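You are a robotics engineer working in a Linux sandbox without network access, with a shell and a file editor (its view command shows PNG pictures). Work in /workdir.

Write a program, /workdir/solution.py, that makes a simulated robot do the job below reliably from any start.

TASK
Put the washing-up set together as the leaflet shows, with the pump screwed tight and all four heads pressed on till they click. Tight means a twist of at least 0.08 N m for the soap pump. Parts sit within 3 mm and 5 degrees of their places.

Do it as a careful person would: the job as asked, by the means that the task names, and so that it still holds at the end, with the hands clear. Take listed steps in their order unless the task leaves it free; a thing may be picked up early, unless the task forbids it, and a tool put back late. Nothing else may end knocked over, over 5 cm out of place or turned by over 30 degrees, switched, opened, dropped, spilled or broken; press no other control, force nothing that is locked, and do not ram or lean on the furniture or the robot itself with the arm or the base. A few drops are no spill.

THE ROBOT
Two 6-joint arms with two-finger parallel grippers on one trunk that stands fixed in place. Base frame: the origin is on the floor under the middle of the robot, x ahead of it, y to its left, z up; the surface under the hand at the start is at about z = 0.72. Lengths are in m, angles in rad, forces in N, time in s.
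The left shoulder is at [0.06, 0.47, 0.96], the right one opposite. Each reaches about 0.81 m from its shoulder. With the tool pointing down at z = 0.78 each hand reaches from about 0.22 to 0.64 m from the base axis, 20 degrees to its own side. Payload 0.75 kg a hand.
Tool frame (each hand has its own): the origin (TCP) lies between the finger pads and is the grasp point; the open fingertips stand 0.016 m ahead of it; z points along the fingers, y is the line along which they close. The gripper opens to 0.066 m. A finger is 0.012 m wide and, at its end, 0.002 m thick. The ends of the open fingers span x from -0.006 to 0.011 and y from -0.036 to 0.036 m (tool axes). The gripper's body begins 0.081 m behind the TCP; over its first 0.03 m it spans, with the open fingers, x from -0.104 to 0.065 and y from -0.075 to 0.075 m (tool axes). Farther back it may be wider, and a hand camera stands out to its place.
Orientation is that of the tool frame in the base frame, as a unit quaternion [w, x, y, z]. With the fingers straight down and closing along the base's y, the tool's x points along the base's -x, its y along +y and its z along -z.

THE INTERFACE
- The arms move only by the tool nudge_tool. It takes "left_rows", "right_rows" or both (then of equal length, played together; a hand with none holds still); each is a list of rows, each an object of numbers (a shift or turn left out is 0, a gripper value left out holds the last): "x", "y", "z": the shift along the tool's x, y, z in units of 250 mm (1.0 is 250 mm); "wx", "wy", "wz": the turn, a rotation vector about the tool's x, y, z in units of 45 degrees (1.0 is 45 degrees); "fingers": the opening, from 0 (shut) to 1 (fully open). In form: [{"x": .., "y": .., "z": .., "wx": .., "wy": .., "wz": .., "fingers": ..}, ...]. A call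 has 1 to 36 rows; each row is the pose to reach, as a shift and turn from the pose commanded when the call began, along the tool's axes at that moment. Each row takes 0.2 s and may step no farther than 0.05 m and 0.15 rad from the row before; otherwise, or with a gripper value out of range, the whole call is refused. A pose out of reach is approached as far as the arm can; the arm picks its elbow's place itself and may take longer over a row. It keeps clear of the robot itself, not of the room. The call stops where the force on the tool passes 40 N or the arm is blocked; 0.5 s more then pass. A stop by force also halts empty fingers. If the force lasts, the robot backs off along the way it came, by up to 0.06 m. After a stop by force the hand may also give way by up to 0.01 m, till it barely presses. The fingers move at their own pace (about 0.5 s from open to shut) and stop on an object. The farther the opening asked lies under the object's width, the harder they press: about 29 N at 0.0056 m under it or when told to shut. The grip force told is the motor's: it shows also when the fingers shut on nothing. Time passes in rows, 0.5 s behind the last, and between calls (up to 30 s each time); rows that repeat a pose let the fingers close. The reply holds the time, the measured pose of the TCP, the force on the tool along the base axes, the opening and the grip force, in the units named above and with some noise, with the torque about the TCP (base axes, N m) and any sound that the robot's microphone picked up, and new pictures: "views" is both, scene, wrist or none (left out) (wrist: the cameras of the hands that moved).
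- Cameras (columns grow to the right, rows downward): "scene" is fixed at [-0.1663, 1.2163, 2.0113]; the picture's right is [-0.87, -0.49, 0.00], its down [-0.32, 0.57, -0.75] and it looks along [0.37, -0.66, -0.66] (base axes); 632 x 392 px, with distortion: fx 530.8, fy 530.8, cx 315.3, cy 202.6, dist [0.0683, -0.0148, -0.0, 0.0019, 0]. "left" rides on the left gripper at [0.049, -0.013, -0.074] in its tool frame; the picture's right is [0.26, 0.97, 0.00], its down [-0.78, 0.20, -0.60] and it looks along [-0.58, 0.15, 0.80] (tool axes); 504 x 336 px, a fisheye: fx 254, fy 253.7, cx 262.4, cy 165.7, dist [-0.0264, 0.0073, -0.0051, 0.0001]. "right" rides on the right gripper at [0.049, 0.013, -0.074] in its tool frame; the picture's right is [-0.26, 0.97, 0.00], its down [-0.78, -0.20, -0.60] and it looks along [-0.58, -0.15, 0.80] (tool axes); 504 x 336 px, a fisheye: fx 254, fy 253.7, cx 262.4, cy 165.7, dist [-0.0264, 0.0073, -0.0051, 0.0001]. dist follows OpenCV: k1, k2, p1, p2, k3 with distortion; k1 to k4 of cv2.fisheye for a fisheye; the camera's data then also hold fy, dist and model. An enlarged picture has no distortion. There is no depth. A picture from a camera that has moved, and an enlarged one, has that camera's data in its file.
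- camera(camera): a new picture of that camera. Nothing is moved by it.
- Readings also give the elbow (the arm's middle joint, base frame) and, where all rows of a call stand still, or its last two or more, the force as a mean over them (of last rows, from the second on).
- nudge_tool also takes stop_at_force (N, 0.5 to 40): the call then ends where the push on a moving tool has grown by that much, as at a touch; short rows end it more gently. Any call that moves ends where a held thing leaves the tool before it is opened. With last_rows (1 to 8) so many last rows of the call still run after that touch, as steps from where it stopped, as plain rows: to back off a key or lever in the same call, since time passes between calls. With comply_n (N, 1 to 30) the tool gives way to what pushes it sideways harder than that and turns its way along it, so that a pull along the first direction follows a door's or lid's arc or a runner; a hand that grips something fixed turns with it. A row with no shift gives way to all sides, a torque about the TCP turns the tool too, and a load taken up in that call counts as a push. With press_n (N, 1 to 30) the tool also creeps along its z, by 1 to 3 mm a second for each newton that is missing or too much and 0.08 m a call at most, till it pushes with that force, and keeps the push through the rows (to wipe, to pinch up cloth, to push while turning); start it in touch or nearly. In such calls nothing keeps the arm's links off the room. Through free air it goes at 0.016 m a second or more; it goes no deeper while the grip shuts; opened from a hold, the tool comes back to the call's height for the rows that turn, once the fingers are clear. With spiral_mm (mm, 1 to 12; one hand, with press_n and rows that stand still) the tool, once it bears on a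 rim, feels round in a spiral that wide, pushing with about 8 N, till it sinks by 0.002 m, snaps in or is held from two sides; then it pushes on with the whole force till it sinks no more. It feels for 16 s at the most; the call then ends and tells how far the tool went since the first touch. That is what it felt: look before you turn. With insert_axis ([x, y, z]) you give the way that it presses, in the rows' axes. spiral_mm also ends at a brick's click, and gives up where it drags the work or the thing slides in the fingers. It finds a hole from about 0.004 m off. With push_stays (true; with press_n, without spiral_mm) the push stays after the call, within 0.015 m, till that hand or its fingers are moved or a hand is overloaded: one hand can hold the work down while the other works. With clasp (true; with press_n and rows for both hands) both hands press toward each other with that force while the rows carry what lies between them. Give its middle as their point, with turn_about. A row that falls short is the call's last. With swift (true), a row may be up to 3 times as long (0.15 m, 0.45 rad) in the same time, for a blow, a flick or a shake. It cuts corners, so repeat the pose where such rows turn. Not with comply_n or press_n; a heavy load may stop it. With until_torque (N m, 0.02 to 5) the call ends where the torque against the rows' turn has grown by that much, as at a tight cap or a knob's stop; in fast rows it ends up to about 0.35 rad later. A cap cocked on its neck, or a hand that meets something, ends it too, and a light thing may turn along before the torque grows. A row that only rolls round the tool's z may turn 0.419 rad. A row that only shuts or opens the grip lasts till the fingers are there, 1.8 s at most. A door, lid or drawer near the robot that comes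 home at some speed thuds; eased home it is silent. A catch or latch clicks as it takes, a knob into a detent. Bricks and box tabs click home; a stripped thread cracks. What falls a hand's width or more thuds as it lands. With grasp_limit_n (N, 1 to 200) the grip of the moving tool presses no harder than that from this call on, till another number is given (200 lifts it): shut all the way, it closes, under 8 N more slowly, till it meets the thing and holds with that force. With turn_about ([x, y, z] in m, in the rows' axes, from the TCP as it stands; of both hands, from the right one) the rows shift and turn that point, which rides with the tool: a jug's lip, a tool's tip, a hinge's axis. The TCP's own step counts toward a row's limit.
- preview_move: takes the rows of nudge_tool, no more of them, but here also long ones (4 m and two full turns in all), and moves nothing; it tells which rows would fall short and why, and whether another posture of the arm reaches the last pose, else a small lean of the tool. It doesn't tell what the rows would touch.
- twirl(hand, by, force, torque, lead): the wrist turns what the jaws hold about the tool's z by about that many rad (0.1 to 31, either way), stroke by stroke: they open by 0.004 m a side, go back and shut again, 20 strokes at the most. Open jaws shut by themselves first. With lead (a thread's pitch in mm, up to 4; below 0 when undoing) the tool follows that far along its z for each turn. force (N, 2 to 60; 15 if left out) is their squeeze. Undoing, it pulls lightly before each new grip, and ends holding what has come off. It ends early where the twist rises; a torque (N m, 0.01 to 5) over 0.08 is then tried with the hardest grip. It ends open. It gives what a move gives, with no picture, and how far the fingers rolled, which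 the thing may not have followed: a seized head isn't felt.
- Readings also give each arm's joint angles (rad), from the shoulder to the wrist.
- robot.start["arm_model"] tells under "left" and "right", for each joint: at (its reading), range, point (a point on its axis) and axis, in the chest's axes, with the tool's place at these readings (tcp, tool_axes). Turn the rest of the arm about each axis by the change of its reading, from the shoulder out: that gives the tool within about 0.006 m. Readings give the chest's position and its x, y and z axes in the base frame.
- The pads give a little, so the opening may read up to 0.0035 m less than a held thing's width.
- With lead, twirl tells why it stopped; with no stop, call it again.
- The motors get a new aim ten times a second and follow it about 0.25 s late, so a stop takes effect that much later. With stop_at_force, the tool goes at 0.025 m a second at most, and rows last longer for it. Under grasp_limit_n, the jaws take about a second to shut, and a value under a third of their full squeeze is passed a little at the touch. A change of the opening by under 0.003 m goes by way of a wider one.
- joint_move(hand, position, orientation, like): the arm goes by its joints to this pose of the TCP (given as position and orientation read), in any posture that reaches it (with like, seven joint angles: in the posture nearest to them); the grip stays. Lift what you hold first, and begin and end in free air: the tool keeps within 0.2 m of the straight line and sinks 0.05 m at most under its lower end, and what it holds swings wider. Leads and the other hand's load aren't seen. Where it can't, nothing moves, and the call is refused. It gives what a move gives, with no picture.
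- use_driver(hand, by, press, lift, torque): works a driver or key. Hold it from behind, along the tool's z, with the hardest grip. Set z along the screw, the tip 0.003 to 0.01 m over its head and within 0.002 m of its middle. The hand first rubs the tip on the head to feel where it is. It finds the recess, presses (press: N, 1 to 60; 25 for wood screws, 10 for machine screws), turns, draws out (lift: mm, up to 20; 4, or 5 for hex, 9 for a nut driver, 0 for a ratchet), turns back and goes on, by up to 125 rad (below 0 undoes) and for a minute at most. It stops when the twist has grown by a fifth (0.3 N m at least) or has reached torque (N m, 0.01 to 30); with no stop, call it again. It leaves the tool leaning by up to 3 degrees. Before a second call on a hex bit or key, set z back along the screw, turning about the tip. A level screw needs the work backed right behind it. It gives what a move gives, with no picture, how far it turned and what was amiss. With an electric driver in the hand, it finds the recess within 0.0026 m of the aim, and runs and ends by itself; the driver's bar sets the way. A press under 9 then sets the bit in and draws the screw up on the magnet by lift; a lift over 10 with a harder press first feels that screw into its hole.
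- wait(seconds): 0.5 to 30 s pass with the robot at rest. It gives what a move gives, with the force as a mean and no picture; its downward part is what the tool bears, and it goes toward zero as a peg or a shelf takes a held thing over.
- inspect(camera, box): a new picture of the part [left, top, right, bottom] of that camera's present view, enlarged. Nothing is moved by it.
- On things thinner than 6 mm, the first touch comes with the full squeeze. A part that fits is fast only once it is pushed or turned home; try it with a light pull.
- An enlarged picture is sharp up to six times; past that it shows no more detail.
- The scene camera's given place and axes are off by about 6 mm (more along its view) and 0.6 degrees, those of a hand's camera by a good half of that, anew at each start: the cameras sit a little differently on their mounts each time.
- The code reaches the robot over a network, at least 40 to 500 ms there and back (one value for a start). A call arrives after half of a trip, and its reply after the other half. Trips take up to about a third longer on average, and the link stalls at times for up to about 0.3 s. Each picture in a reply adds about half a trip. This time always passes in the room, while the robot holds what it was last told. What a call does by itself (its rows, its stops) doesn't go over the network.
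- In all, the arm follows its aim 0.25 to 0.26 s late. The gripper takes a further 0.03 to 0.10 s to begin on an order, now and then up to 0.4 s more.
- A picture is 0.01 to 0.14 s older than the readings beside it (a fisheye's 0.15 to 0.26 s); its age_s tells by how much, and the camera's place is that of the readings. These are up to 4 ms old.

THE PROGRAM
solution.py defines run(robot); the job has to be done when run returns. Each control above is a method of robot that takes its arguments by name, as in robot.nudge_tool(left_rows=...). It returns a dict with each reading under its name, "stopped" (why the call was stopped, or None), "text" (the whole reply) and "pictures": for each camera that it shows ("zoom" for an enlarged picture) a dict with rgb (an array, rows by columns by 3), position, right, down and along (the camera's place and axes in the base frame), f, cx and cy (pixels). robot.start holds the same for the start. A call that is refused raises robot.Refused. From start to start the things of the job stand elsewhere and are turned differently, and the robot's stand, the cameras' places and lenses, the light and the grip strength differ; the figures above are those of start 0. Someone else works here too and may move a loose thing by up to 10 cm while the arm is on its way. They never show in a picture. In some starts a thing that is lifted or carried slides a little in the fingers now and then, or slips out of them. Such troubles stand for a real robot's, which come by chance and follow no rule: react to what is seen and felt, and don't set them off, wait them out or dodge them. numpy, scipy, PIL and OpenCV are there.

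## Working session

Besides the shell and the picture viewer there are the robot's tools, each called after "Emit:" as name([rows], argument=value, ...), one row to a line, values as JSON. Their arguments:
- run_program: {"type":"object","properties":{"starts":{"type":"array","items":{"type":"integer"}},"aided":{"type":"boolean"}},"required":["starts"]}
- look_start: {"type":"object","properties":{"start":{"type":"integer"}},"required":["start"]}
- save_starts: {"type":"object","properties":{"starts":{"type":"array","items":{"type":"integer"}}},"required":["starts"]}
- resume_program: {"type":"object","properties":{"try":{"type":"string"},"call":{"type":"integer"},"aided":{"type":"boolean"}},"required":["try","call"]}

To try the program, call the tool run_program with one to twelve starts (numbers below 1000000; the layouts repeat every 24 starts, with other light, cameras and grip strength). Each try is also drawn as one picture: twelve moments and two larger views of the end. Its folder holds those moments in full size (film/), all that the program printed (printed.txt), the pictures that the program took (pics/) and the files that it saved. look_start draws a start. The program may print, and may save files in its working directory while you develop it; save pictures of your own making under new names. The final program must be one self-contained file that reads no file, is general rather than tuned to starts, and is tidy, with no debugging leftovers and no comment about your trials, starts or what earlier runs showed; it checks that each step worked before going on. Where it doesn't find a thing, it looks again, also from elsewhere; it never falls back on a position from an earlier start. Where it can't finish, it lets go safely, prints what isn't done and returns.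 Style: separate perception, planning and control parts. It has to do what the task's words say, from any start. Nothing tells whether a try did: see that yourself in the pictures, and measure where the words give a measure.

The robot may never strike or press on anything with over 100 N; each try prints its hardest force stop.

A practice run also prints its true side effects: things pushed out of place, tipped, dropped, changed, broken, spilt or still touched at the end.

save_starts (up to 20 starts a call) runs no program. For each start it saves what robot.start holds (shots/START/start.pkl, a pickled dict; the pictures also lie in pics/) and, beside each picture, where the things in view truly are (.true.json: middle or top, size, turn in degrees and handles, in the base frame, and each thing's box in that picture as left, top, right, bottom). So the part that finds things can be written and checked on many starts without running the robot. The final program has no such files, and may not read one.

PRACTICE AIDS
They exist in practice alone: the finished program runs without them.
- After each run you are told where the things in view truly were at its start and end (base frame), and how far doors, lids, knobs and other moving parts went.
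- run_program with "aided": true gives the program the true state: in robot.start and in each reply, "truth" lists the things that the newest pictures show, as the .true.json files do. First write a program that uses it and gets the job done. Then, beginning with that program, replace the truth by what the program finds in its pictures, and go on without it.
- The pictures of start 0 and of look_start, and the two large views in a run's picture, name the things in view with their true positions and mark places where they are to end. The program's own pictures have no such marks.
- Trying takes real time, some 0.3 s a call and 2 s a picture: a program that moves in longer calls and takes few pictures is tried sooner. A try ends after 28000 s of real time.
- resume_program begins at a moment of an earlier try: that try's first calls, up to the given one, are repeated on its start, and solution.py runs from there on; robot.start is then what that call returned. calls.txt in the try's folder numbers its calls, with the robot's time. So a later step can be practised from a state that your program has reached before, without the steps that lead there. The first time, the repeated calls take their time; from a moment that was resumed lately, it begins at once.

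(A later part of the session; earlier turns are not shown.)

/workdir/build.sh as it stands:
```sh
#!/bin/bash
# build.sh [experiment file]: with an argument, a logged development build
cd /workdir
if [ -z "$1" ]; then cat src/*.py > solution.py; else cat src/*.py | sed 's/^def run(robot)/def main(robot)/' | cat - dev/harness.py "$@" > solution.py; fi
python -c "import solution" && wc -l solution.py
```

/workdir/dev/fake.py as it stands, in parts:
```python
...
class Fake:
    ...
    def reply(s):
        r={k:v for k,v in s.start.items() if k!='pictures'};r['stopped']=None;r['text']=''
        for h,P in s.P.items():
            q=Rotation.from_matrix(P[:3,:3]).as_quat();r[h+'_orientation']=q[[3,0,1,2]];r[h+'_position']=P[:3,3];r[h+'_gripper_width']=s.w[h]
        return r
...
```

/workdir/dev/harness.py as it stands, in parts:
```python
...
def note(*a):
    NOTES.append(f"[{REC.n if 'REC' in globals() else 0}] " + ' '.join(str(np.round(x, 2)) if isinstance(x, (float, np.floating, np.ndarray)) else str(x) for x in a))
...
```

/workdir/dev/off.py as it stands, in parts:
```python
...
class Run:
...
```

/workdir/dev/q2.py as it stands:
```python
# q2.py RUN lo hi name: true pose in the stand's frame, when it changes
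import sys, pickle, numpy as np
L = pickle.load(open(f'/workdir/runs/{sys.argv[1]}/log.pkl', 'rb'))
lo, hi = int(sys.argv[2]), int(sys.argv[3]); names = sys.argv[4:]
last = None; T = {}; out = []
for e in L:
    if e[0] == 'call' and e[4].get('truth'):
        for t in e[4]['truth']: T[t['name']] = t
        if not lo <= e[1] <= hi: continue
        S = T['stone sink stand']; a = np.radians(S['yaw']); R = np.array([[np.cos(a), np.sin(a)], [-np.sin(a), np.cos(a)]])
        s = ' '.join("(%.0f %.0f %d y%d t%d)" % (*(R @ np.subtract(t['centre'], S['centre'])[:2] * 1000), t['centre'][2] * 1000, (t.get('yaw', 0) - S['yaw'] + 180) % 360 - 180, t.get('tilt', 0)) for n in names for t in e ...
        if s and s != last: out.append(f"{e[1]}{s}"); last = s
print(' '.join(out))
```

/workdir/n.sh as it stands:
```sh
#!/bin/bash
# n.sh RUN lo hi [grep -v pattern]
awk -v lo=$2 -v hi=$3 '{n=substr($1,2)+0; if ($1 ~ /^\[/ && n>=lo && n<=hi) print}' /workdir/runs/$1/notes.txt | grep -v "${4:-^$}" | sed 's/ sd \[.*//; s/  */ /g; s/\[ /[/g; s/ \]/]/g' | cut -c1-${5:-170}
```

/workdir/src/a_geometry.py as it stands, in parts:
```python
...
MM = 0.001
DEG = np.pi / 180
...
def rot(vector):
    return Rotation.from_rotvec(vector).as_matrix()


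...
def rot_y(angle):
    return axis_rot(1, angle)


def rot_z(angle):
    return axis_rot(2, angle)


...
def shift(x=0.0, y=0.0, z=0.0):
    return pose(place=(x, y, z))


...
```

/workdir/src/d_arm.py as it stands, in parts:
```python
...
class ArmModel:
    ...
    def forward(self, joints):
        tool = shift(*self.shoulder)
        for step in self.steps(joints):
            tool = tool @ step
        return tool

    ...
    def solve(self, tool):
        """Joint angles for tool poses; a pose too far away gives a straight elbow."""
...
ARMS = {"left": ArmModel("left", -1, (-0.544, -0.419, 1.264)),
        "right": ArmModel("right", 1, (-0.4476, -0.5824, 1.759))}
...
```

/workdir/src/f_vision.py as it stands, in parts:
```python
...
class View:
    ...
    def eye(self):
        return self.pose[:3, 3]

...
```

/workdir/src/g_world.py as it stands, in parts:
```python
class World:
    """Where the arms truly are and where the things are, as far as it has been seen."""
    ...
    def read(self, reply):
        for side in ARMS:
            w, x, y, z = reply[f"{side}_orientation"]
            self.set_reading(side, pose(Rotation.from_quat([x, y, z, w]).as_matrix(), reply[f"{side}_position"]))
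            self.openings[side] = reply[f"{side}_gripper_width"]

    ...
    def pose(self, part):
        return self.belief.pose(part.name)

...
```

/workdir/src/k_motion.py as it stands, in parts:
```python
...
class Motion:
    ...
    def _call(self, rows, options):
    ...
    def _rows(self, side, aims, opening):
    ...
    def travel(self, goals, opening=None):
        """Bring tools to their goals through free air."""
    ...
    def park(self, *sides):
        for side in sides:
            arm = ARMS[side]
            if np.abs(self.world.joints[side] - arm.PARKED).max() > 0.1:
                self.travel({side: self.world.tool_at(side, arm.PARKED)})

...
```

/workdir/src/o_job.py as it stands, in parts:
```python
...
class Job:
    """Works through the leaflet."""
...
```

```bash
cd /workdir && ./n.sh 028_start3 700 743 "swing\|view" 110 | grep -v "holder"; python dev/q2.py 028_start3 700 1160 blue;  ./n.sh 028_start3 743 1160 "see\|line\|grip\|swing\|view\|lower\|PLAN\|ADJUST" 90
```

```text
[700] line r miss [-0.5 -1.14 -0.82] [-0.2 0.1 -0.2] z 836.72 F [1.4, 2.0, 4.1]
[701] line r miss [-0.24 0.04 0.25] [-0.2 0.1 0.2] z 826.21 F [1.2, 1.9, 4.5]
[701] lower to 8.0 h 7.74 lat [-0.2 0.09 -0.]
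[702] see r blue block q 0.8 sur 0.09 d [-0.02 -0.04 0.49 0.17 -0.36 0.19]
[703] see l blue block q 0.96 sur 0.56 d [-0.22 -0.17 0.03 -0.07 0.07 0.06]
[704] line r miss [1.61 0.75 0.48] [0.3 -0.2 -0.1] z 822.5 F [-6.2, -9.1, 1.1]
[705] line r miss [0.53 -0.85 0.38] [-0. -0. -0.1] z 819.17 F [-5.2, -7.1, 2.3]
[705] lower to 0.3 h 1.06 lat [0.52 -0.84 -0.01]
[706] grip right 54.0 -> 54.0 0.0
[707] line r miss [-0.42 -0.33 1.31] [0.3 -0.1 -0.1] z 856.71 F [-0.2, 1.7, -6.2]
[708] see l blue block q 0.9 sur 2.01 d [0.2 1.07 -0.08 -0.38 0.28 1.01]
[709] see r blue block q 0.92 sur 5.25 d [-0.26 -0.72 0.3 -0.5 0.4 -0.78]
[709] FITTED blue block [-1.6 1.3 -0.] [-0.9 -0.1 0.4]
[709] PLAN blue block exact 0.5 r p[0 0 72] a0 t1
[712] see r blue block q 0.93 sur 1.36 d [0.1 -0.22 0.29 -0.15 0.04 -0.11]
[713] line r miss [-1.39 0.22 -1.56] [0.1 0.1 0.3] z 846.7 F [1.8, 0.7, 4.5]
[714] line r miss [-0.08 0.46 0.72] [-0.1 0. 0.1] z 843.99 F [2.0, 1.6, 4.1]
[714] lower to 25.0 h 23.85 lat [-0.08 0.47 0.]
[715] line r miss [0.74 0.47 0.41] [-0.1 0. 0.] z 830.59 F [0.8, 1.6, 5.1]
[716] line r miss [0.38 0.19 -0.14] [-0. -0.1 -0.2] z 820.3 F [-0.4, 0.5, 4.3]
[716] lower to 0.0 h 0.14 lat [0.38 0.19 0.]
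[717] see r blue block q 0.88 sur 0.15 d [-0.13 0.1 -0.02 -0.05 -0.03 -0.08]
[718] grip right 0.0 -> 44.8 33.5
[719] line r miss [0. -0. 0.1] [0. -0. 0.] z 819.39 F [-4.4, -4.8, 4.4]
[720] see r blue block q 0.83 sur 6.09 d [-0.21 1.57 -1.29 0.22 0.02 -0.63]
[720] ADJUST blue block
[721] line r miss [0.08 0.13 1.71] [0.4 -0.2 -0.4] z 820.37 F [7.5, 13.0, -4.4]
[722] see r blue block q 0.86 sur 1.0 d [-0.04 0.15 -0.63 -0.07 -0.08 -0.14]
[724] see l blue block q 0.98 sur 1.4 d [0.17 -0.62 1. -0.08 0.11 0.35]
[726] see l blue block q 0.93 sur 2.04 d [0.1 -0.5 0.96 -0.43 0.02 0.]
[726] lower to 8.0 h 3.98 lat [0.34 0.34 -0.]
[727] see r blue block q 0.85 sur 5.11 d [-0.22 0.48 -1.2 0.04 -0.11 -0.05]
[728] see l blue block q 0.91 sur 3.94 d [0.55 -0.13 0.14 -0.17 -0.1 0.09]
[729] line r miss [-0.85 2.01 -0.92] [-0. 0. 0.2] z 824.25 F [-6.9, -10.6, 1.2]
[730] line r miss [-0.37 0.73 0.35] [0.1 0. 0.1] z 823.57 F [-6.1, -10.0, 2.3]
[731] line r miss [-0.42 -2.19 0.86] [0. 0.2 -0.2] z 822.46 F [-7.7, -10.9, 1.1]
[732] line r miss [1.61 -0.62 1.96] [0.1 -0.4 -0.3] z 821.39 F [8.0, 13.1, -5.9]
[733] line r miss [0.74 -0.36 -0.05] [0.2 -0. 0.1] z 823.38 F [6.0, 9.4, -5.1]
[734] line r miss [0.81 -0.24 -0.41] [-0.1 0.1 -0.1] z 823.75 F [7.1, 14.0, -3.9]
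[735] line r miss [-0.46 -0.53 -1.66] [-0.3 0.2 -0.1] z 822.42 F [-6.8, -8.6, 1.8]
[736] line r miss [0.02 0.33 -1.6] [0.1 0. 0.4] z 819.86 F [-7.3, -10.5, 2.2]
[737] line r miss [-0.29 0.31 -1.8] [0.1 0. 0.1] z 819.66 F [-4.9, -6.3, 7.5]
[738] line r miss [-0.45 -0.26 -3.69] [-0. -0.1 -0.1] z 819.55 F [-2.7, -2.5, 9.3]
[738] lower to 0.3 h 1.21 lat [-0.42 -0.28 -0.]
[739] grip right 54.0 -> 54.0 0.1
[740] line r miss [-0.24 0.27 2.86] [0.2 -0.1 -0.] z 854.39 F [0.5, 0.7, -6.6]
[741] see l blue block q 0.94 sur 7.21 d [0.06 -0.31 1.26 0.28 0.32 -0.05]
[742] see r blue block q 0.95 sur 5.24 d [0.01 0. 0.6 0.03 -0.2 0.15]
[742] FITTED blue block [1.8 -0.4 0.3] [0. 0.2 0.6]
[742] PLAN blue block exact 0.4 r p[0 0 72] a0 t0
700(46 -26 797 y0 t2) 701(47 -27 786 y0 t2) 704(46 -29 783 y0 t1) 705(45 -27 779 y0 t2) 706(46 -26 778 y0 t0) 718(45 -26 779 y0 t0) 721(48 -28 779 y1 t0) 722(48 -28 780 y1 t0) 725(48 -28 781 y1 t0) 727(48 -28 782 y1 t0) 729(50 -28 783 y0 t1) 730(48 -28 783 y1 t1) 731(46 -26 782 y1 t1) 732(45 -28 780 y1 t1) 733(47 -28 782 y1 t1) 734(47 -28 783 y1 t1) 735(47 -27 781 y1 t1) 736(48 -28 779 y0 t1) 737(48 -28 779 y1 t1) 739(48 -27 778 y1 t0) 751(48 -28 779 y1 t1) 754(47 -28 779 y0 t1) 755(47 -28 779 y1 t1) 756(47 -28 779 y1 t0) 757(47 -28 780 y1 t0) 758(46 -28 781 y1 t0) 762(47 -28 781 y0 t1) 763(47 -27 785 y0 t1) 764(46 -26 783 y1 t1) 765(47 -27 779 y0 t1) 766(48 -28 779 y0 t1) 767(48 -27 778 y0 t0) 779(48 -28 779 y0 t0) 780(48 -27 779 y0 t0) 782(46 -25 782 y0 t1) 784(46 -25 783 y0 t1) 787(46 -25 784 y0 t1) 790(45 -27 785 y-1 t3) 791(48 -28 785 y-1 t3) 792(49 -28 784 y-1 t4) 793(49 -29 782 y-1 t3) 794(49 -28 779 y-1 t3) 796(48 -27 779 y-1 t3) 798(46 -29 778 y1 t0) 799(47 -27 778 y0 t0) 882(46 -28 778 y0 t0) 883(46 -29 779 y0 t0) 885(45 -25 780 y1 t0) 886(45 -25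 779 y1 t0) 887(46 -24 779 y1 t0) 889(44 -24 779 y1 t1) 893(47 -26 781 y0 t1) 894(46 -26 785 y0 t1) 895(44 -26 785 y0 t1) 896(45 -26 785 y0 t1) 897(44 -27 782 y1 t1) 898(44 -27 779 y1 t1) 899(45 -28 778 y1 t0) 911(44 -26 779 y0 t1) 914(48 -28 780 y0 t1) 915(48 -28 781 y0 t1) 916(47 -27 781 y0 t1) 918(47 -27 780 y0 t1) 922(48 -30 780 y0 t4) 923(49 -31 780 y0 t4) 925(48 -30 780 y0 t4) 926(50 -32 801 y0 t3) 927(50 -31 829 y0 t4) 928(50 -28 854 y-1 t4) 929(48 -29 878 y0 t4) 930(47 -28 881 y0 t4) 931(319 -233 1064 y-123 t10) 932(318 -233 1064 y-124 t10) 934(318 -235 1064 y-124 t10) 938(50 -30 871 y0 t3) 939(50 -29 871 y0 t3) 940(50 -28 871 y0 t4) 944(47 -28 861 y0 t2) 945(44 -30 861 y0 t2) 946(44 -30 858 y0 t2) 947(44 -28 855 y0 t2) 948(46 -29 852 y0 t2) 949(46 -28 844 y0 t2) 950(46 -29 841 y0 t2) 951(46 -29 839 y0 t2) 952(45 -28 837 y0 t2) 953(46 -29 833 y0 t2) 954(46 -29 821 y0 t2) 955(46 -28 807 y0 t2) 956(46 -26 797 y0 t2) 957(45 -28 787 y0 t2) 960(47 -28 786 y0 t2) 961(46 -28 784 y0 t1) 962(48 -28 782 y-1 t1) 963(48 -26 781 y-1 t2) 964(47 -27 779 y-1 t1) 965(48 -26 778 y0 t0) 966(48 -26 778 y-1 t0) 977(48 -25 779 y0 t1) 980(48 -28 779 y0 t1) 981(48 -29 779 y0 t1) 982(48 -29 780 y0 t1) 984(48 -29 781 y0 t1) 988(46 -29 782 y0 t1) 989(49 -28 783 y0 t1) 990(50 -28 779 y0 t0) 991(50 -28 778 y0 t0) 1003(49 -29 779 y0 t1) 1008(49 -29 780 y0 t1) 1009(48 -28 780 y0 t1) 1010(48 -28 781 y0 t1) 1014(49 -31 779 y0 t3) 1015(50 -30 780 y0 t3) 1016(49 -28 780 y0 t4) 1017(49 -28 780 y0 t3) 1018(50 -31 803 y0 t2) 1019(49 -29 829 y0 t3) 1020(50 -28 854 y0 t3) 1021(49 -28 880 y1 t3) 1022(48 -27 882 y1 t4) 1023(325 -233 1067 y-124 t11) 1024(325 -234 1067 y-124 t11) 1026(324 -235 1067 y-124 t11) 1029(324 -235 1067 y-124 t10) 1030(46 -33 873 y0 t2) 1031(46 -33 873 y0 t3) 1032(45 -31 873 y0 t3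) 1036(48 -28 861 y1 t2) 1037(48 -29 860 y0 t2) 1038(48 -31 858 y0 t2) 1039(49 -29 856 y0 t2) 1040(48 -31 853 y1 t2) 1041(48 -29 842 y0 t2) 1042(48 -29 839 y0 t2) 1043(48 -29 837 y0 t2) 1044(47 -30 834 y1 t2) 1045(48 -31 831 y0 t2) 1046(48 -29 822 y0 t2) 1047(47 -27 808 y0 t2) 1048(48 -28 797 y0 t2) 1049(48 -29 786 y0 t2) 1051(48 -29 785 y0 t2) 1052(48 -28 784 y0 t2) 1053(49 -26 781 y0 t2) 1054(48 -27 780 y0 t2) 1055(48 -26 779 y0 t2) 1056(48 -25 778 y0 t0) 1069(47 -26 779 y0 t0) 1070(47 -26 779 y1 t0) 1071(48 -25 779 y1 t0) 1072(47 -27 779 y0 t1) 1073(46 -28 779 y0 t1) 1074(46 -28 780 y0 t1) 1079(46 -28 781 y0 t1) 1080(44 -28 783 y0 t0) 1081(45 -28 783 y0 t1) 1082(48 -28 783 y-1 t1) 1083(50 -28 779 y-1 t0) 1084(50 -28 778 y0 t0) 1096(49 -31 779 y-1 t1) 1099(47 -28 779 y0 t1) 1101(47 -28 780 y0 t1) 1103(47 -28 781 y0 t1) 1107(48 -29 780 y-1 t4) 1109(46 -28 780 y-1 t5) 1111(47 -33 804 y0 t3) 1112(46 -28 830 y-1 t5) 1113(47 -28 856 y-1 t5) 1114(46 -28 879 y-1 t5) 1115(47 -27 882 y-1 t5) 1116(319 -234 1068 y-123 t10) 1119(318 -235 1068 y-124 t10) 1121(319 -235 1068 y-124 t10) 1123(48 -31 873 y-1 t4) 1125(48 -30 873 y-1 t4) 1127(48 -30 872 y-1 t4) 1129(48 -28 859 y0 t0) 1130(47 -27 857 y0 t0) 1132(49 -28 853 y0 t0) 1133(48 -27 841 y0 t0) 1134(48 -28 838 y0 t1) 1135(47 -28 835 y0 t0) 1136(47 -28 832 y0 t0) 1137(47 -27 821 y0 t1) 1138(47 -27 809 y0 t1) 1139(47 -27 796 y0 t1) 1140(47 -27 786 y0 t0) 1141(48 -28 785 y0 t0) 1142(48 -28 784 y0 t0) 1143(46 -28 782 y0 t0) 1144(46 -28 779 y0 t0) 1145(46 -28 778 y0 t0)
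[770] FITTED blue block [2.5 -0.8 -0.1] [-0.1 0.3 0.1]
[797] CAUGHT to 0.3 h 1.73 lat [-1.68 -1.44 -0.1]
[801] FITTED blue block [-0.5 -0. -0.2] [-1.3 -0.1 0.3]
[801] STATE pink block cpu 127 real 1282
[806] FIND pink block 2 0.79 [282 272 743] tilt 90 yaw 84 true-err [-2. 1. -0.] tilt 90 ya
[819] HANDOVER 1.9 r p[0 0 13] a180 t44
[866] FITTED pink block [0.3 1.5 -0.1] [-0.3 0.1 1.]
[871] CHECK dispenser 2 [2.9 -1. -0.9] [-0.2 0.2 -0.2]
[875] CHECK blue block 2 [1.5 -2.8 0.1] [-0.4 -0.2 2.8]
[902] FITTED blue block [-1.5 -0.8 0.2] [0.2 0. 0.4]
[925] CAUGHT to 0.3 h 5.55 lat [-0.2 -0.88 -0.06]
[925] TROUBLE the blue block does not go all the way down
[935] FIND stand 2 0.59 [335 -7 720] tilt 0 yaw -44 true-err [-3. 2. 1.] tilt 0 yaw -44.0
[968] FITTED blue block [0.5 1.7 -0.1] [-0.5 0.1 -0.3]
[994] FITTED blue block [2.3 -0.4 0.1] [-0.1 -0. 0.1]
[1017] CAUGHT to 0.3 h 3.76 lat [-0.83 -2.02 -0.12]
[1017] TROUBLE the blue block does not go all the way down
[1027] FIND stand 2 0.57 [335 -7 720] tilt 0 yaw -44 true-err [-3. 2. 1.] tilt 0 yaw -44.0
[1059] FITTED blue block [0.3 2.5 -0.] [-1.1 -0.1 0.6]
[1087] FITTED blue block [2.3 -0.3 -0.] [0.1 -0.1 -0.1]
[1110] CAUGHT to 0.3 h 3.97 lat [-1.14 -2.06 -0.17]
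[1110] TROUBLE the blue block does not go all the way down
[1120] FIND stand 2 0.58 [335 -7 720] tilt 0 yaw -44 true-err [-3. 2. 1.] tilt 0 yaw -44.0
[1148] FITTED blue block [-1.3 0.2 -0.1] [-0.2 -0.2 0.2]
[1153] CHECK pink block 2 [0.3 1.1 0.3] [-0.2 -0.5 0.1]
[1153] STATE teal handle cpu 177 real 1806
[1157] FIND teal handle 2 0.42 [642 -384 730] tilt 1 yaw -2 true-err [-4. 1. 1.] tilt 0 ya
```

```bash
cd /workdir && cat > dev/s1.py <<'EOF'
exec(open('/workdir/dev/off.py').read())
def history(name,side):
    R=Run(name);arm=ARMS[side];w=World(R.calls[0][2]);cmd=arm.forward(w.joints[side]);H=[]
    for n,(k,kw,r) in R.calls.items():
        if k!='nudge_tool': continue
        w.read(r);rows=kw.get(side+'_rows')
        if rows:
            path=[arm.solve(cmd@pose(rot(np.array([o['wx'],o['wy'],o['wz']])*45*DEG),np.array([o['x'],o['y'],o['z']])*.25)) for o in rows]
            cmd=arm.forward(path[-1])
            if r['stopped'] or f'{side} hand out of' in r['text']: cmd=arm.forward(w.joints[side])
        else: path=[]
        H.append((n,arm.solve(cmd),w.joints[side].copy(),path,r[side+'_gripper_width']))
    return H
if __name__=='__main__':
    H=history(sys.argv[1],sys.argv[2])
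    for a,b in zip(H,H[1:]):
        if int(sys.argv[3])<=b[0]<=int(sys.argv[4]): print(b[0],' '.join(f"{d:+5.2f}:{o:+5.2f} " for d,o in zip(np.clip((b[2]-a[2])/DEG,-9,9),(b[1]-b[2])/DEG)))
EOF
python dev/s1.py 028_start3 right 686 740; echo; python dev/s1.py 028_start3 right 786 798
```

```text
687 +0.00:-0.06  +0.13:-0.15  -0.20:+0.71  -0.00:+0.06  +0.07:-0.50  +0.00:-0.29 
689 -0.02:+0.10  -1.96:-1.58  +6.35:+0.71  -0.22:+0.04  -6.08:-0.54  -0.46:+0.17 
690 +0.04:+0.10  -0.07:-0.45  +0.76:+0.28  +0.21:+0.06  -1.11:-0.29  +0.23:+0.59 
691 +0.02:+0.08  +0.08:+0.44  -0.08:-0.38  -0.05:-0.12  -0.36:-0.16  +0.18:+0.62 
692 -0.08:+0.03  +0.52:+0.26  -0.19:-0.28  -0.14:-0.04  +0.24:+0.03  +0.43:+0.23 
693 +0.04:+0.16  +0.24:+0.10  -0.03:+0.76  +0.10:+0.05  -0.07:-0.79  -0.35:-0.01 
694 -0.04:+0.22  +0.59:+0.14  +1.46:+0.59  -0.16:+0.07  -2.43:-0.56  +0.02:-0.08 
695 +0.04:+0.23  +0.17:+0.27  +0.16:+0.53  +0.15:+0.18  -0.41:-0.43  -0.27:+0.13 
696 +0.01:+0.24  +0.14:+0.42  +0.39:+0.23  +0.15:-0.09  -0.62:-0.01  -0.05:+0.58 
697 -0.01:+0.26  +0.65:+0.17  -0.23:-0.14  -0.15:-0.13  +0.14:-0.17  +0.67:+0.17 
698 +0.06:+0.21  +0.78:+0.23  +0.68:+0.68  -0.27:+0.12  -1.39:-0.89  -0.19:-0.25 
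699 -0.06:+0.10  +1.06:+0.09  +0.85:+0.68  +0.39:+0.10  -2.42:-0.58  -0.37:-0.11 
700 +0.03:+0.13  +1.08:+0.08  +0.40:+0.89  -0.13:-0.04  -1.51:-0.58  -0.02:+0.26 
701 -0.05:+0.11  +0.80:+0.17  +0.78:+0.68  -0.01:-0.05  -1.58:-0.25  +0.36:+0.06 
704 +0.05:-0.01  +0.68:+0.17  -0.47:-0.03  +0.19:+0.12  +0.65:-0.24  -0.08:-0.17 
705 -0.03:-0.10  +0.45:+0.06  -0.12:+0.14  +0.09:+0.07  -0.67:-0.53  -0.07:-0.13 
706 +0.03:-0.07  +0.03:-0.72  -0.02:+0.42  -0.08:+0.09  -0.25:-0.15  +0.07:-0.10 
707 +0.00:+0.01  -3.17:-1.85  -2.17:+0.59  -0.08:+0.03  +5.67:-0.67  -0.06:+0.13 
710 +0.01:-0.01  -0.22:-1.62  -0.06:+0.65  -0.04:+0.08  -0.07:-0.60  +0.03:+0.10 
711 -0.09:+0.15  +0.73:+0.11  -1.45:+0.07  +0.15:-0.19  +1.80:-0.17  -0.77:+0.19 
713 +0.05:+0.23  +1.31:+0.12  +0.27:+0.99  -0.34:-0.03  -1.30:-0.76  +0.70:+0.14 
714 +0.05:+0.27  -0.02:+0.17  +0.60:+0.74  +0.15:+0.09  -0.67:-0.49  -0.16:-0.15 
715 +0.07:+0.23  +1.07:+0.34  +0.85:+0.34  -0.00:+0.09  -1.92:-0.19  -0.03:-0.22 
716 -0.05:+0.12  +1.11:+0.39  +0.12:+0.30  +0.10:-0.03  -1.10:-0.25  -0.36:+0.08 
718 +0.09:+0.04  +0.06:+0.33  +0.06:+0.23  -0.13:+0.10  -0.15:-0.10  +0.15:-0.07 
719 +0.00:+0.24  +0.01:+0.38  +0.00:+0.29  -0.00:-0.13  -0.01:-0.23  +0.00:+0.28 
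721 -0.21:+0.10  -0.89:-1.52  +1.45:+0.64  -0.13:-0.07  -1.06:-0.60  -0.66:+0.39 
723 -0.11:+0.21  -0.10:-1.41  +0.02:+0.63  +0.13:-0.20  +0.11:-0.71  -0.17:+0.56 
725 -0.04:+0.24  -0.15:-1.27  +0.08:+0.54  +0.03:-0.23  -0.05:-0.66  +0.06:+0.50 
729 +0.26:+0.44  +0.31:+0.69  -1.03:-0.70  -0.87:-0.09  +1.49:+0.14  +0.71:+0.25 
730 +0.14:+0.50  +0.28:+0.68  -0.37:-0.75  -0.03:+0.10  +0.21:+0.12  +0.00:+0.06 
731 +0.22:+0.33  +0.45:+0.27  -0.60:-0.17  -0.10:+0.27  +0.02:-0.26  +0.01:-0.02 
732 -0.08:+0.13  -0.13:-1.52  +0.48:+0.53  +0.45:-0.01  -0.03:-0.35  -0.40:+0.33 
733 +0.05:-0.00  -0.18:-1.62  -0.09:+0.74  -0.38:-0.03  +0.20:-0.64  +0.58:+0.31 
734 -0.03:-0.10  -0.29:-1.44  +0.46:+0.48  +0.08:+0.11  -0.51:-0.43  -0.17:+0.05 
735 -0.13:-0.08  +0.14:+0.34  +0.01:-0.27  +0.06:+0.06  -0.38:-0.18  -0.15:+0.14 
736 +0.03:+0.04  +0.36:+0.33  -0.13:-0.27  -0.12:+0.02  +0.22:+0.00  +0.55:-0.12 
737 -0.03:-0.00  +0.05:+0.46  -0.05:+0.45  +0.00:+0.21  -0.00:-0.61  -0.39:-0.38 
738 -0.04:+0.12  +0.05:+0.57  -0.07:+0.69  +0.16:+0.12  -0.07:-0.92  -0.22:-0.22 
739 -0.04:+0.11  +0.15:-0.68  -0.00:+0.25  +0.13:-0.07  -0.12:-0.17  -0.46:+0.34 
740 +0.02:+0.11  -2.99:-1.63  -2.10:+0.00  -0.02:+0.18  +5.31:-0.09  -0.03:-0.22 

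786 -0.03:+0.26  -0.26:-1.25  +0.28:+0.33  +0.05:-0.00  -0.24:-0.18  -0.06:+0.39 
790 -0.35:-0.40  -2.17:-1.56  +3.80:+0.68  +0.98:+0.70  -3.91:-0.51  -0.16:-0.50 
791 -0.53:-0.29  -0.12:-1.46  +0.18:+0.60  +0.68:+0.50  +0.17:-0.14  -0.63:-0.19 
792 -0.09:+0.03  -0.04:+0.43  +0.27:+0.15  +0.23:-0.06  -0.54:-0.09  +0.00:+0.32 
793 +0.02:+0.20  +0.21:+0.67  +0.12:-0.71  -0.22:-0.27  -0.02:+0.46  +0.03:+0.60 
794 +0.09:+0.30  +0.70:+0.50  -0.82:-0.23  -0.27:-0.21  +0.54:-0.40  +0.38:+0.50 
795 +0.03:+0.36  -0.00:+0.30  +0.07:+0.80  -0.11:+0.09  -0.21:-0.97  +0.19:+0.00 
796 +0.03:+0.40  -0.15:+0.51  +0.33:+0.90  -0.03:+0.30  -0.54:-1.04  -0.21:-0.09 
797 +0.03:+0.40  -0.11:+0.93  +0.21:+0.80  +0.09:+0.42  -0.43:-0.70  -0.02:-0.16 
798 +0.23:+0.10  +0.48:-0.90  +0.17:+0.22  +0.32:+0.03  +0.23:-0.09  -0.20:+0.14 
```

```bash
cd /workdir; cat > tmp/t.py <<'EOF'
exec(open('/workdir/dev/s1.py').read().split("if __name__")[0])
R=Run('028_start3')
for n in (729,730,731,732,733,734):
    r=R.calls[n][2];w=World(r);print(r['left_position'],r['left_orientation'],r['left_joint angles'],np.round(w.joints['left']/DEG,2))
EOF
python tmp/t.py
```

```text
[0.3566, 0.0531, 0.8541] [-0.13, -0.164, 0.802, -0.559] [0.649, 0.595, 0.0, 1.979, 1.922, 0.949, -0.572] [ 37.23  34.01 113.46 110.09  54.38 -32.86]
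[0.3566, 0.0532, 0.8542] [-0.13, -0.164, 0.802, -0.559] [0.649, 0.595, 0.0, 1.979, 1.922, 0.949, -0.572] [ 37.22  33.99 113.48 110.07  54.39 -32.85]
[0.3566, 0.0532, 0.8544] [-0.13, -0.164, 0.802, -0.559] [0.649, 0.593, 0.0, 1.979, 1.922, 0.949, -0.572] [ 37.22  33.96 113.48 110.06  54.38 -32.82]
[0.3564, 0.0534, 0.8546] [-0.13, -0.164, 0.802, -0.559] [0.649, 0.593, 0.0, 1.979, 1.922, 0.948, -0.572] [ 37.22  33.89 113.56 110.06  54.38 -32.83]
[0.3564, 0.0535, 0.8547] [-0.129, -0.165, 0.802, -0.559] [0.649, 0.593, 0.0, 1.981, 1.922, 0.948, -0.572] [ 37.26  33.81 113.68 110.26  54.26 -32.94]
[0.3564, 0.0535, 0.8549] [-0.129, -0.165, 0.802, -0.559] [0.649, 0.593, 0.0, 1.981, 1.922, 0.948, -0.572] [ 37.26  33.78 113.68 110.24  54.25 -32.91]
```

```bash
cd /workdir && cat > tmp/t.py <<'EOF'
exec(open('/workdir/dev/s1.py').read().split("if __name__")[0])
R=Run('028_start3');H=history('028_start3','right')
J=lambda n:np.array(R.calls[n][2]['right_joint angles'])[[0,1,3,4,5,6]]
for a,b in zip(H,H[1:]):
    if 692<=b[0]<=706 or 721<=b[0]<=738: print(b[0],len(b[3]),' '.join(f"{d:+5.2f}:{o:+5.2f} " for d,o in zip(np.clip((J(b[0])-J(a[0]))/DEG,-9,9),(b[1]-J(b[0]))/DEG)),((b[2]-J(b[0]))/DEG).round(2))
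EOF
python tmp/t.py
```

```text
692 1 +0.00:+0.03  +0.57:+0.18  -0.34:-0.16  -0.29:+0.02  +0.23:+0.03  +0.52:+0.20  [ 0.   -0.08  0.12  0.06  0.   -0.03]
693 1 +0.00:+0.20  +0.23:+0.02  +0.00:+0.85  +0.17:+0.04  +0.00:-0.86  -0.52:+0.12  [ 0.04 -0.08  0.09 -0.01 -0.07  0.14]
694 2 +0.00:+0.22  +0.57:+0.07  +1.43:+0.71  -0.29:+0.19  -2.41:-0.65  +0.17:-0.09  [ 0.   -0.06  0.12  0.11 -0.09 -0.01]
695 1 +0.11:+0.16  +0.17:+0.20  +0.17:+0.63  +0.11:+0.33  -0.52:-0.41  -0.29:+0.13  [-0.07 -0.07  0.1   0.15  0.01  0.01]
696 1 +0.00:+0.18  +0.11:+0.38  +0.40:+0.31  +0.17:+0.04  -0.63:+0.02  +0.00:+0.54  [-0.07 -0.04  0.09  0.13  0.03 -0.04]
697 1 +0.00:+0.18  +0.69:+0.09  -0.17:-0.11  -0.06:-0.09  +0.11:-0.12  +0.63:+0.16  [-0.07 -0.07  0.03  0.04  0.05 -0.01]
698 3 +0.00:+0.20  +0.74:+0.19  +0.69:+0.70  -0.11:+0.01  -1.38:-0.85  -0.23:-0.22  [-0.01 -0.04  0.02 -0.12  0.03  0.03]
699 3 +0.00:+0.03  +1.20:-0.09  +0.69:+0.86  +0.11:+0.26  -2.23:-0.73  -0.40:-0.04  [-0.07 -0.18  0.18  0.16 -0.15  0.06]
700 3 -0.11:+0.20  +0.86:+0.12  +0.63:+0.84  +0.06:-0.07  -1.78:-0.46  +0.00:+0.31  [ 0.07  0.04 -0.05 -0.03  0.12  0.05]
701 2 +0.00:+0.13  +0.92:+0.08  +0.69:+0.72  -0.17:+0.09  -1.49:-0.22  +0.52:-0.04  [ 0.02 -0.08  0.04  0.13  0.03 -0.1 ]
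704 1 +0.00:+0.06  +0.69:+0.08  -0.63:+0.18  +0.40:+0.04  +0.80:-0.36  -0.23:-0.13  [ 0.07 -0.1   0.2  -0.08 -0.12  0.04]
705 1 +0.00:-0.05  +0.52:-0.10  -0.06:+0.27  +0.00:+0.08  -0.74:-0.57  +0.00:-0.16  [ 0.04 -0.16  0.14  0.01 -0.04 -0.03]
706 3 +0.00:+0.01  +0.00:-0.85  +0.00:+0.54  +0.00:+0.02  -0.17:-0.27  +0.00:-0.06  [ 0.08 -0.13  0.12 -0.07 -0.12  0.04]
721 1 -0.29:+0.15  -0.92:-1.65  +1.43:+0.84  +0.00:-0.06  -0.97:-0.73  -0.80:+0.53  [ 0.05 -0.14  0.2   0.01 -0.13  0.14]
723 0 +0.00:+0.15  -0.23:-1.42  +0.17:+0.67  +0.11:-0.17  +0.00:-0.73  +0.00:+0.53  [-0.05 -0.01  0.04  0.03 -0.02 -0.03]
725 0 +0.00:+0.15  -0.17:-1.25  +0.11:+0.56  +0.00:-0.17  +0.00:-0.73  +0.00:+0.53  [-0.09  0.02  0.01  0.06 -0.07  0.03]
729 1 +0.17:+0.44  +0.40:+0.62  -1.20:-0.52  -0.92:+0.01  +1.49:+0.06  +0.69:+0.30  [ 0.   -0.07  0.19  0.1  -0.07  0.05]
730 1 +0.11:+0.53  +0.29:+0.60  -0.17:-0.76  +0.00:+0.17  +0.11:+0.14  +0.00:+0.11  [ 0.03 -0.08 -0.01  0.07  0.02  0.05]
731 1 +0.17:+0.41  +0.40:+0.23  -0.74:-0.04  +0.00:+0.24  +0.11:-0.33  +0.00:+0.04  [ 0.08 -0.04  0.14 -0.03 -0.08  0.06]
732 1 +0.00:+0.12  +0.00:-1.69  +0.34:+0.80  +0.40:+0.01  +0.06:-0.51  -0.29:+0.29  [-0.01 -0.17  0.27  0.03 -0.16 -0.05]
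733 1 +0.00:+0.04  -0.29:-1.68  +0.06:+0.85  -0.29:-0.11  +0.00:-0.60  +0.46:+0.38  [ 0.04 -0.06  0.12 -0.07  0.04  0.08]
734 1 +0.00:-0.10  -0.29:-1.50  +0.52:+0.54  +0.00:+0.11  -0.46:-0.43  +0.00:-0.05  [ 0.01 -0.06  0.06  0.01 -0.01 -0.09]
735 1 -0.06:-0.14  +0.17:+0.26  +0.00:-0.20  +0.00:+0.13  -0.40:-0.16  -0.17:+0.07  [-0.07 -0.09  0.07  0.07  0.01 -0.07]
736 1 +0.00:-0.00  +0.40:+0.21  -0.17:-0.15  -0.11:+0.08  +0.29:-0.05  +0.40:-0.04  [-0.04 -0.13  0.11  0.06 -0.06  0.08]
737 1 -0.11:+0.04  +0.00:+0.39  -0.11:+0.63  +0.17:+0.10  +0.00:-0.67  -0.52:-0.18  [ 0.05 -0.08  0.18 -0.1  -0.06  0.2 ]
738 1 +0.00:+0.12  +0.11:+0.42  +0.00:+0.81  +0.00:+0.17  -0.11:-0.93  -0.06:-0.19  [ 0.01 -0.14  0.11  0.05 -0.02  0.03]
```

```bash
cd /workdir && cat > dev/x8.py <<'EOF'
def main(robot):
    job = Job(robot); w, m = job.world, job.motion
    side = 'right'; arm = ARMS[side]; sv = m.servos[side]
    m.park('left')
    T = pose(rot_z(0.9) @ rot_y(np.pi), (0.36, -0.03, 0.93))
    m.travel({side: T})
    J = lambda: np.array(m.reply[side + '_joint angles'])[[0, 1, 3, 4, 5, 6]]
    def raw(aim, tag, rows=1):
        m._call({side: m._rows(side, [aim] * rows, None)}, {}); sv.aim = aim
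        note(tag, 'aim', (aim - a0) / DEG, 'q', (J() - a0) / DEG, 'p', (np.array(m.reply[side + '_position']) - T[:3, 3]) / MM)
    a0 = sv.aim.copy()
    for k in range(12): raw(a0, 'same')
    for k in range(6): raw(a0, 'same3', 3)
    for j, step in ((4, 0.1), (2, 0.1), (0, 0.05)):
        a = a0.copy()
        for d in [1] * 12 + [-1] * 16 + [1] * 4:
            a = a + np.eye(6)[j] * step * d * DEG; raw(a, f'j{j}')
EOF
./build.sh dev/hooks.py dev/x8.py
```

```text
2872 solution.py
```

Emit:
run_program(starts=[3], aided=true)

```text
start 3: the program ran to its end; ended at 134 s after 116 calls; force stops 0; side effects: none; picture: runs/029_start3/film.png
truly, at the start (base frame, m): stone sink stand middle [0.547, -0.008, 0.748], turned -54.0 degrees; white sponge holder middle [0.714, 0.305, 0.758], turned -45.0 degrees; green divider middle [0.443, 0.225, 0.768], turned -90.0 degrees; green divider middle [0.502, 0.225, 0.768], turned -90.0 degrees; green soap dispenser middle [0.293, 0.174, 0.77], turned -110.0 degrees; pink sponge block middle [0.326, 0.266, 0.743], turned 84.0 degrees; blue scouring block middle [0.343, 0.419, 0.734], turned 15.0 degrees; teal tipped brush handle middle [0.645, -0.385, 0.784], turned -90.0 degrees; orange tipped brush handle middle [0.645, -0.225, 0.784], turned -90.0 degrees; purple tipped brush handle middle [0.645, -0.305, 0.784], turned -90.0 degrees; soap pump middle [0.414, 0.333, 0.743], turned 120.0 degrees; pump head middle [0.548, 0.462, 0.73], turned 70.0 degrees; teal bottle brush head middle [0.381, -0.135, 0.755], turned 5.0 degrees; orange pot brush head middle [0.466, -0.299, 0.754], turned 111.0 degrees; purple sponge head middle [0.395, -0.249, 0.753], turned 129.0 degrees; beech drying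 board middle [0.55, 0.295, 0.749], turned -90.0 degrees
truly, at the end (base frame, m): stone sink stand middle [0.547, -0.008, 0.748], turned -54.0 degrees; white sponge holder middle [0.714, 0.305, 0.758], turned -45.0 degrees; green divider middle [0.443, 0.225, 0.768], turned -90.0 degrees; green divider middle [0.502, 0.225, 0.768], turned -90.0 degrees; green soap dispenser middle [0.293, 0.174, 0.77], turned -110.0 degrees; pink sponge block middle [0.326, 0.266, 0.743], turned 84.0 degrees; blue scouring block middle [0.343, 0.419, 0.734], turned 15.0 degrees; teal tipped brush handle middle [0.645, -0.385, 0.784], turned -90.0 degrees; orange tipped brush handle middle [0.645, -0.225, 0.784], turned -90.0 degrees; purple tipped brush handle middle [0.645, -0.305, 0.784], turned -90.0 degrees; soap pump middle [0.414, 0.333, 0.743], turned 120.0 degrees; pump head middle [0.548, 0.462, 0.73], turned 70.0 degrees; teal bottle brush head middle [0.381, -0.135, 0.755], turned 5.0 degrees; orange pot brush head middle [0.466, -0.299, 0.754], turned 111.0 degrees; purple sponge head middle [0.395, -0.249, 0.753], turned 129.0 degrees; walnut drying board middle [0.55, -0.305, 0.737], turned -90.0 degrees
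calls 116 real 63 in calls 62 cpu 1
```

```bash
cd /workdir && ./n.sh 029_start3 0 200 | sed 's/aim \[\([^]]*\)\]/\1 |/; s/0\. //g' | awk 'NR<=50 || NR%2==0' | cut -c1-110
```

```text
[3] same | q [-0.06 -0.21 0.33 0.13 0.29 0.26] p [0.3 -0.6 -1.5]
[4] same | q [-0.06 -0.21 0.27 0.13 0.29 0.26] p [0.4 -0.4 -1.5]
[5] same | q [-0.06 -0.21 0.27 0.13 0.24 0.26] p [0.7 -0.3 -1.5]
[6] same | q [-0.06 -0.1 0.27 0.13 0.24 0.26] p [0.8 -0.2 -1.6]
[7] same | q [-0.06 -0.1 0.27 0.13 0.24 0.26] p [0.9 -0.1 -1.6]
[8] same | q [-0.06 -0.1 0.16 0.13 0.24 0.26] p [0.9 -0.1 -1.7]
[9] same | q [-0.06 -0.1 0.16 0.13 0.24 0.26] p [1. -1.7]
[10] same | q [-0.06 -0.1 0.16 0.13 0.24 0.26] p [1.1 0.1 -1.8]
[11] same | q [-0.06 -0.1 0.16 0.13 0.24 0.26] p [1.1 0.1 -1.8]
[12] same | q [-0.06 -0.1 0.16 0.13 0.12 0.26] p [1.2 0.2 -1.9]
[13] same | q [-0.06 -0.1 0.16 0.13 0.12 0.26] p [1.2 0.2 -2.]
[14] same | q [-0.06 0.02 0.16 0.13 0.12 0.26] p [1.3 0.3 -1.8]
[15] same3 | q [-0.18 0.02 0.16 0.13 0.12 0.26] p [1.3 0.4 -1.9]
[16] same3 | q [-0.18 0.02 0.16 0.13 0.12 0.26] p [1.4 0.4 -2.]
[17] same3 | q [-0.18 0.02 0.04 0.13 0.12 0.26] p [1.4 0.5 -2.1]
[18] same3 | q [-0.18 0.02 0.04 0.13 0.12 0.26] p [1.5 0.5 -2.2]
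[19] same3 | q [-0.18 0.02 0.04 0.13 0.12 0.26] p [1.5 0.5 -2.3]
[20] same3 | q [-0.18 0.02 0.04 0.13 0.12 0.26] p [1.7 0.4 -2.5]
[21] j4 0.1 | q [-0.18 0.13 0.04 0.13 0.12 0.26] p [1.7 0.5 -2.5]
[22] j4 0.2 | q [-0.18 0.13 0.04 0.13 0.12 0.26] p [1.7 0.6 -2.5]
[23] j4 0.3 | q [-0.18 0.13 0.04 0.13 0.12 0.26] p [1.7 0.6 -2.5]
[24] j4 0.4 | q [-0.18 0.13 0.04 0.13 0.12 0.15] p [1.6 0.6 -2.6]
[25] j4 0.5 | q [-0.18 0.13 0.04 0.13 0.12 -0.02] p [1.6 0.5 -2.6]
[26] j4 0.6 | q [-0.18 0.13 -0.36 0.35 1.04 -0.14] p [0.2 -0.4 -0.6]
[27] j4 0.7 | q [-0.18 0.13 -0.36 0.35 1.04 -0.14] p [0.3 -0.3 -0.5]
[28] j4 0.8 | q [-0.18 0.13 -0.47 0.35 1.04 -0.14] p [0.3 -0.3 -0.5]
[29] j4 0.9 | q [-0.18 0.13 -0.47 0.07 1.1 -0.14] p [0.7 -1.1 -0.5]
[30] j4 1. | q [-0.06 0.13 -0.47 0.07 1.21 -0.02] p [0.7 -1. -0.6]
[31] j4 1.1 | q [-0.06 0.13 -0.47 0.07 1.21 -0.02] p [0.6 -1.1 -0.7]
[32] j4 1.2 | q [-0.06 0.13 -0.47 0.07 1.21 -0.02] p [0.6 -1.1 -0.8]
[33] j4 1.1 | q [-0.06 0.13 -0.36 0.07 1.1 -0.02] p [0.5 -1.2 -1.]
[34] j4 1. | q [-0.06 0.13 -0.36 0.07 1.1 -0.02] p [0.4 -1.3 -1.1]
[35] j4 0.9 | q [-0.06 0.19 -0.36 0.07 1.1 -0.02] p [0.4 -1.3 -1.1]
[36] j4 0.8 | q [-0.06 0.19 -0.36 0.07 1.21 -0.02] p [0.4 -1.2 -1.2]
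[37] j4 0.7 | q [-0.06 0.19 -0.36 0.07 1.21 -0.02] p [0.2 -1.4 -1.2]
[38] j4 0.6 | q [-0.06 0.19 -0.47 0.07 1.1 -0.02] p [0.6 -0.8 -0.9]
[39] j4 0.5 | q [-0.06 0.19 -0.47 0.07 1.1 -0.02] p [0.9 -0.6 -1.1]
[40] j4 0.4 | q [-0.06 0.19 -0.47 0.07 1.1 -0.02] p [0.9 -0.6 -1.1]
[41] j4 0.3 | q [-0.06 0.19 -0.47 0.07 1.1 -0.02] p [1. -0.4 -1.]
[42] j4 0.2 | q [-0.06 0.19 -0.53 0.07 1.04 -0.02] p [1.1 -0.2 -1.]
[43] j4 0.1 | q [-0.06 0.19 -0.64 0.07 1.04 -0.02] p [1.3 -0.1 -0.6]
[44] j4 | q [-0.06 0.19 -0.64 0.07 1.04 -0.02] p [1.4 0.1 -0.5]
[45] j4 -0.1 | q [-0.06 0.3 -0.64 0.07 0.81 -0.02] p [1.5 1. -0.4]
[46] j4 -0.2 | q [-0.06 0.3 -0.76 0.07 0.52 -0.02] p [2.3 1.6 -0.5]
[47] j4 -0.3 | q [-0.06 0.3 -0.76 0.07 0.52 -0.02] p [2.4 1.8 -0.6]
[48] j4 -0.4 | q [-0.06 0.3 -0.76 0.07 0.24 -0.02] p [2.9 2.9 -0.6]
[49] j4 -0.3 | q [-0.06 0.3 -0.53 0.07 0.01 -0.02] p [2.7 2.7 -1.7]
[50] j4 -0.2 | q [-0.06 0.3 0.04 0.07 -0.16 -0.02] p [1.9 1.7 -4.7]
[51] j4 -0.1 | q [-0.06 0.3 0.04 0.07 -0.16 -0.02] p [1.9 1.7 -4.7]
[52] j4 | q [-0.06 0.3 -0.07 0.07 0.24 -0.02] p [1.3 0.9 -3.9]
[54] j2 0.2 | q [-0.06 0.3 -0.24 0.07 0.41 -0.02] p [1.3 0.6 -3.1]
[56] j2 0.4 | q [-0.06 0.3 0.27 0.07 0.01 -0.02] p [0.8 0.2 -5.6]
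[58] j2 0.6 | q [-0.06 0.3 0.27 0.07 0.12 -0.02] p [0.5 -0.3 -5.7]
[60] j2 0.8 | q [-0.06 0.3 0.33 0.07 0.12 -0.02] p [0.2 -0.5 -6.3]
[62] j2 1. | q [-0.06 0.3 0.44 0.07 0.12 -0.02] p [-0.7 -6.6]
[64] j2 1.2 | q [-0.06 0.3 0.73 0.07 0.24 -0.02] p [-0.7 -1.9 -8.5]
[66] j2 1. | q [-0.06 0.3 0.73 0.07 0.52 -0.02] p [-1.3 -2.7 -8.3]
[68] j2 0.8 | q [-0.06 0.3 0.16 0.07 0.69 -0.02] p [-0.5 -1.5 -5.5]
[70] j2 0.6 | q [-0.06 0.3 0.16 0.07 0.64 -0.02] p [-0.3 -1.1 -5.5]
[72] j2 0.4 | q [-0.06 0.3 0.16 0.07 0.41 -0.02] p [-0.7 -5.5]
[74] j2 0.2 | q [-0.06 0.3 -0.13 0.07 0.41 -0.02] p [0.9 0.3 -4.]
[76] j2 -| q [-0.06 0.42 -0.53 0.07 0.52 -0.02] p [1.6 1.4 -2.2]
[78] j2 -0.2 | q [-0.06 0.3 -0.47 0.07 0.52 -0.02] p [1.5 1.2 -2.3]
[80] j2 -0.4 | q [-0.06 0.42 -0.93 0.07 0.69 -0.02] p [2. 2.2 0.1]
[82] j2 -0.2 | q [-0.06 0.42 -0.93 0.07 0.64 -0.02] p [2.3 2.6 0.]
[84] j2 -| q [0.05 0.42 -0.47 0.07 0.41 -0.02] p [1.5 1.6 -2.7]
[86] j0 0.1 | q [0.05 0.42 -0.47 0.07 0.29 -0.02] p [1.5 1.6 -2.9]
[88] j0 0.2 | q [0.05 0.42 -0.36 0.07 0.29 -0.02] p [1.3 1.8 -3.]
[90] j0 0.3 | q [0.17 0.42 -0.47 0.07 0.24 0.04] p [0.1 2.7 -3.1]
[92] j0 0.4 | q [0.22 0.42 -0.47 0.07 0.24 0.15] p [-0.1 3. -3.]
[94] j0 0.5 | q [0.34 0.42 -0.76 0.07 0.64 0.04] p [-0.8 3.3 -1.2]
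[96] j0 0.6 | q [0.45 0.42 -0.87 0.07 0.69 0.04] p [-1.9 4.4 -1.]
[98] j0 0.5 | q [0.45 0.42 -0.87 0.07 0.69 0.04] p [-1.9 4.5 -1.]
[100] j0 0.4 | q [0.45 0.42 -0.87 0.07 0.69 0.04] p [-2. 4.5 -1.1]
[102] j0 0.3 | q [0.45 0.42 -0.87 0.07 0.69 -0.02] p [-2. 4.5 -1.1]
[104] j0 0.2 | q [0.45 0.53 -0.76 0.07 0.41 0.04] p [-1.5 4.7 -1.9]
[106] j0 0.1 | q [0.34 0.42 -0.64 0.07 0.41 0.04] p [-0.7 4. -2.3]
[108] j0 | q [0.22 0.42 -0.53 0.07 0.24 0.04] p [0.7 3.6 -2.7]
[110] j0 -0.1 | q [0.17 0.42 -0.53 0.07 0.24 0.04] p [0.7 3.4 -3.]
[112] j0 -0.2 | q [0.17 0.42 -0.36 0.07 0.12 0.04] p [0.7 2.7 -3.4]
[114] j0 -0.1 | q [0.05 0.42 -0.24 0.07 0.01 0.04] p [1.5 2.1 -4.]
[116] j0 | q [0.05 0.42 -0.24 0.07 0.01 0.04] p [1.4 2.1 -4.]
```

```bash
cd /workdir && cat > dev/x8.py <<'EOF'
def main(robot):
    job = Job(robot); w, m = job.world, job.motion
    side = 'right'; arm = ARMS[side]; sv = m.servos[side]
    m.park('left')
    T = pose(rot_z(0.9) @ rot_y(np.pi), (0.36, -0.03, 0.93))
    m.travel({side: T})
    J = lambda: np.array(m.reply[side + '_joint angles'])[[0, 1, 3, 4, 5, 6]]
    def raw(aim, tag, rows=1):
        m._call({side: m._rows(side, [aim] * rows, None)}, {}); sv.aim = aim
        note(tag, 'off', (aim - J()) / DEG, 'q', (J() - a0) / DEG, 'p', (np.array(m.reply[side + '_position']) - T[:3, 3]) / MM)
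    a0 = sv.aim.copy(); A = arm.forward(a0)
    for k in range(14): A = shift(-0.7 * MM, -1 * MM) @ A; raw(arm.solve(A), 'in')
    for k in range(10): A = shift(-0.7 * MM, -1 * MM) @ A; raw(arm.solve(A), 'in3', 4)
    a = sv.aim
    for k in range(14): a = a + np.eye(6)[5] * 0.2 * DEG; raw(a, 'j5')
    for k in range(14): a = a + np.eye(6)[4] * 0.2 * DEG; raw(a, 'j4x4', 4)
EOF
./build.sh dev/hooks.py dev/x8.py
```

```text
2871 solution.py
```

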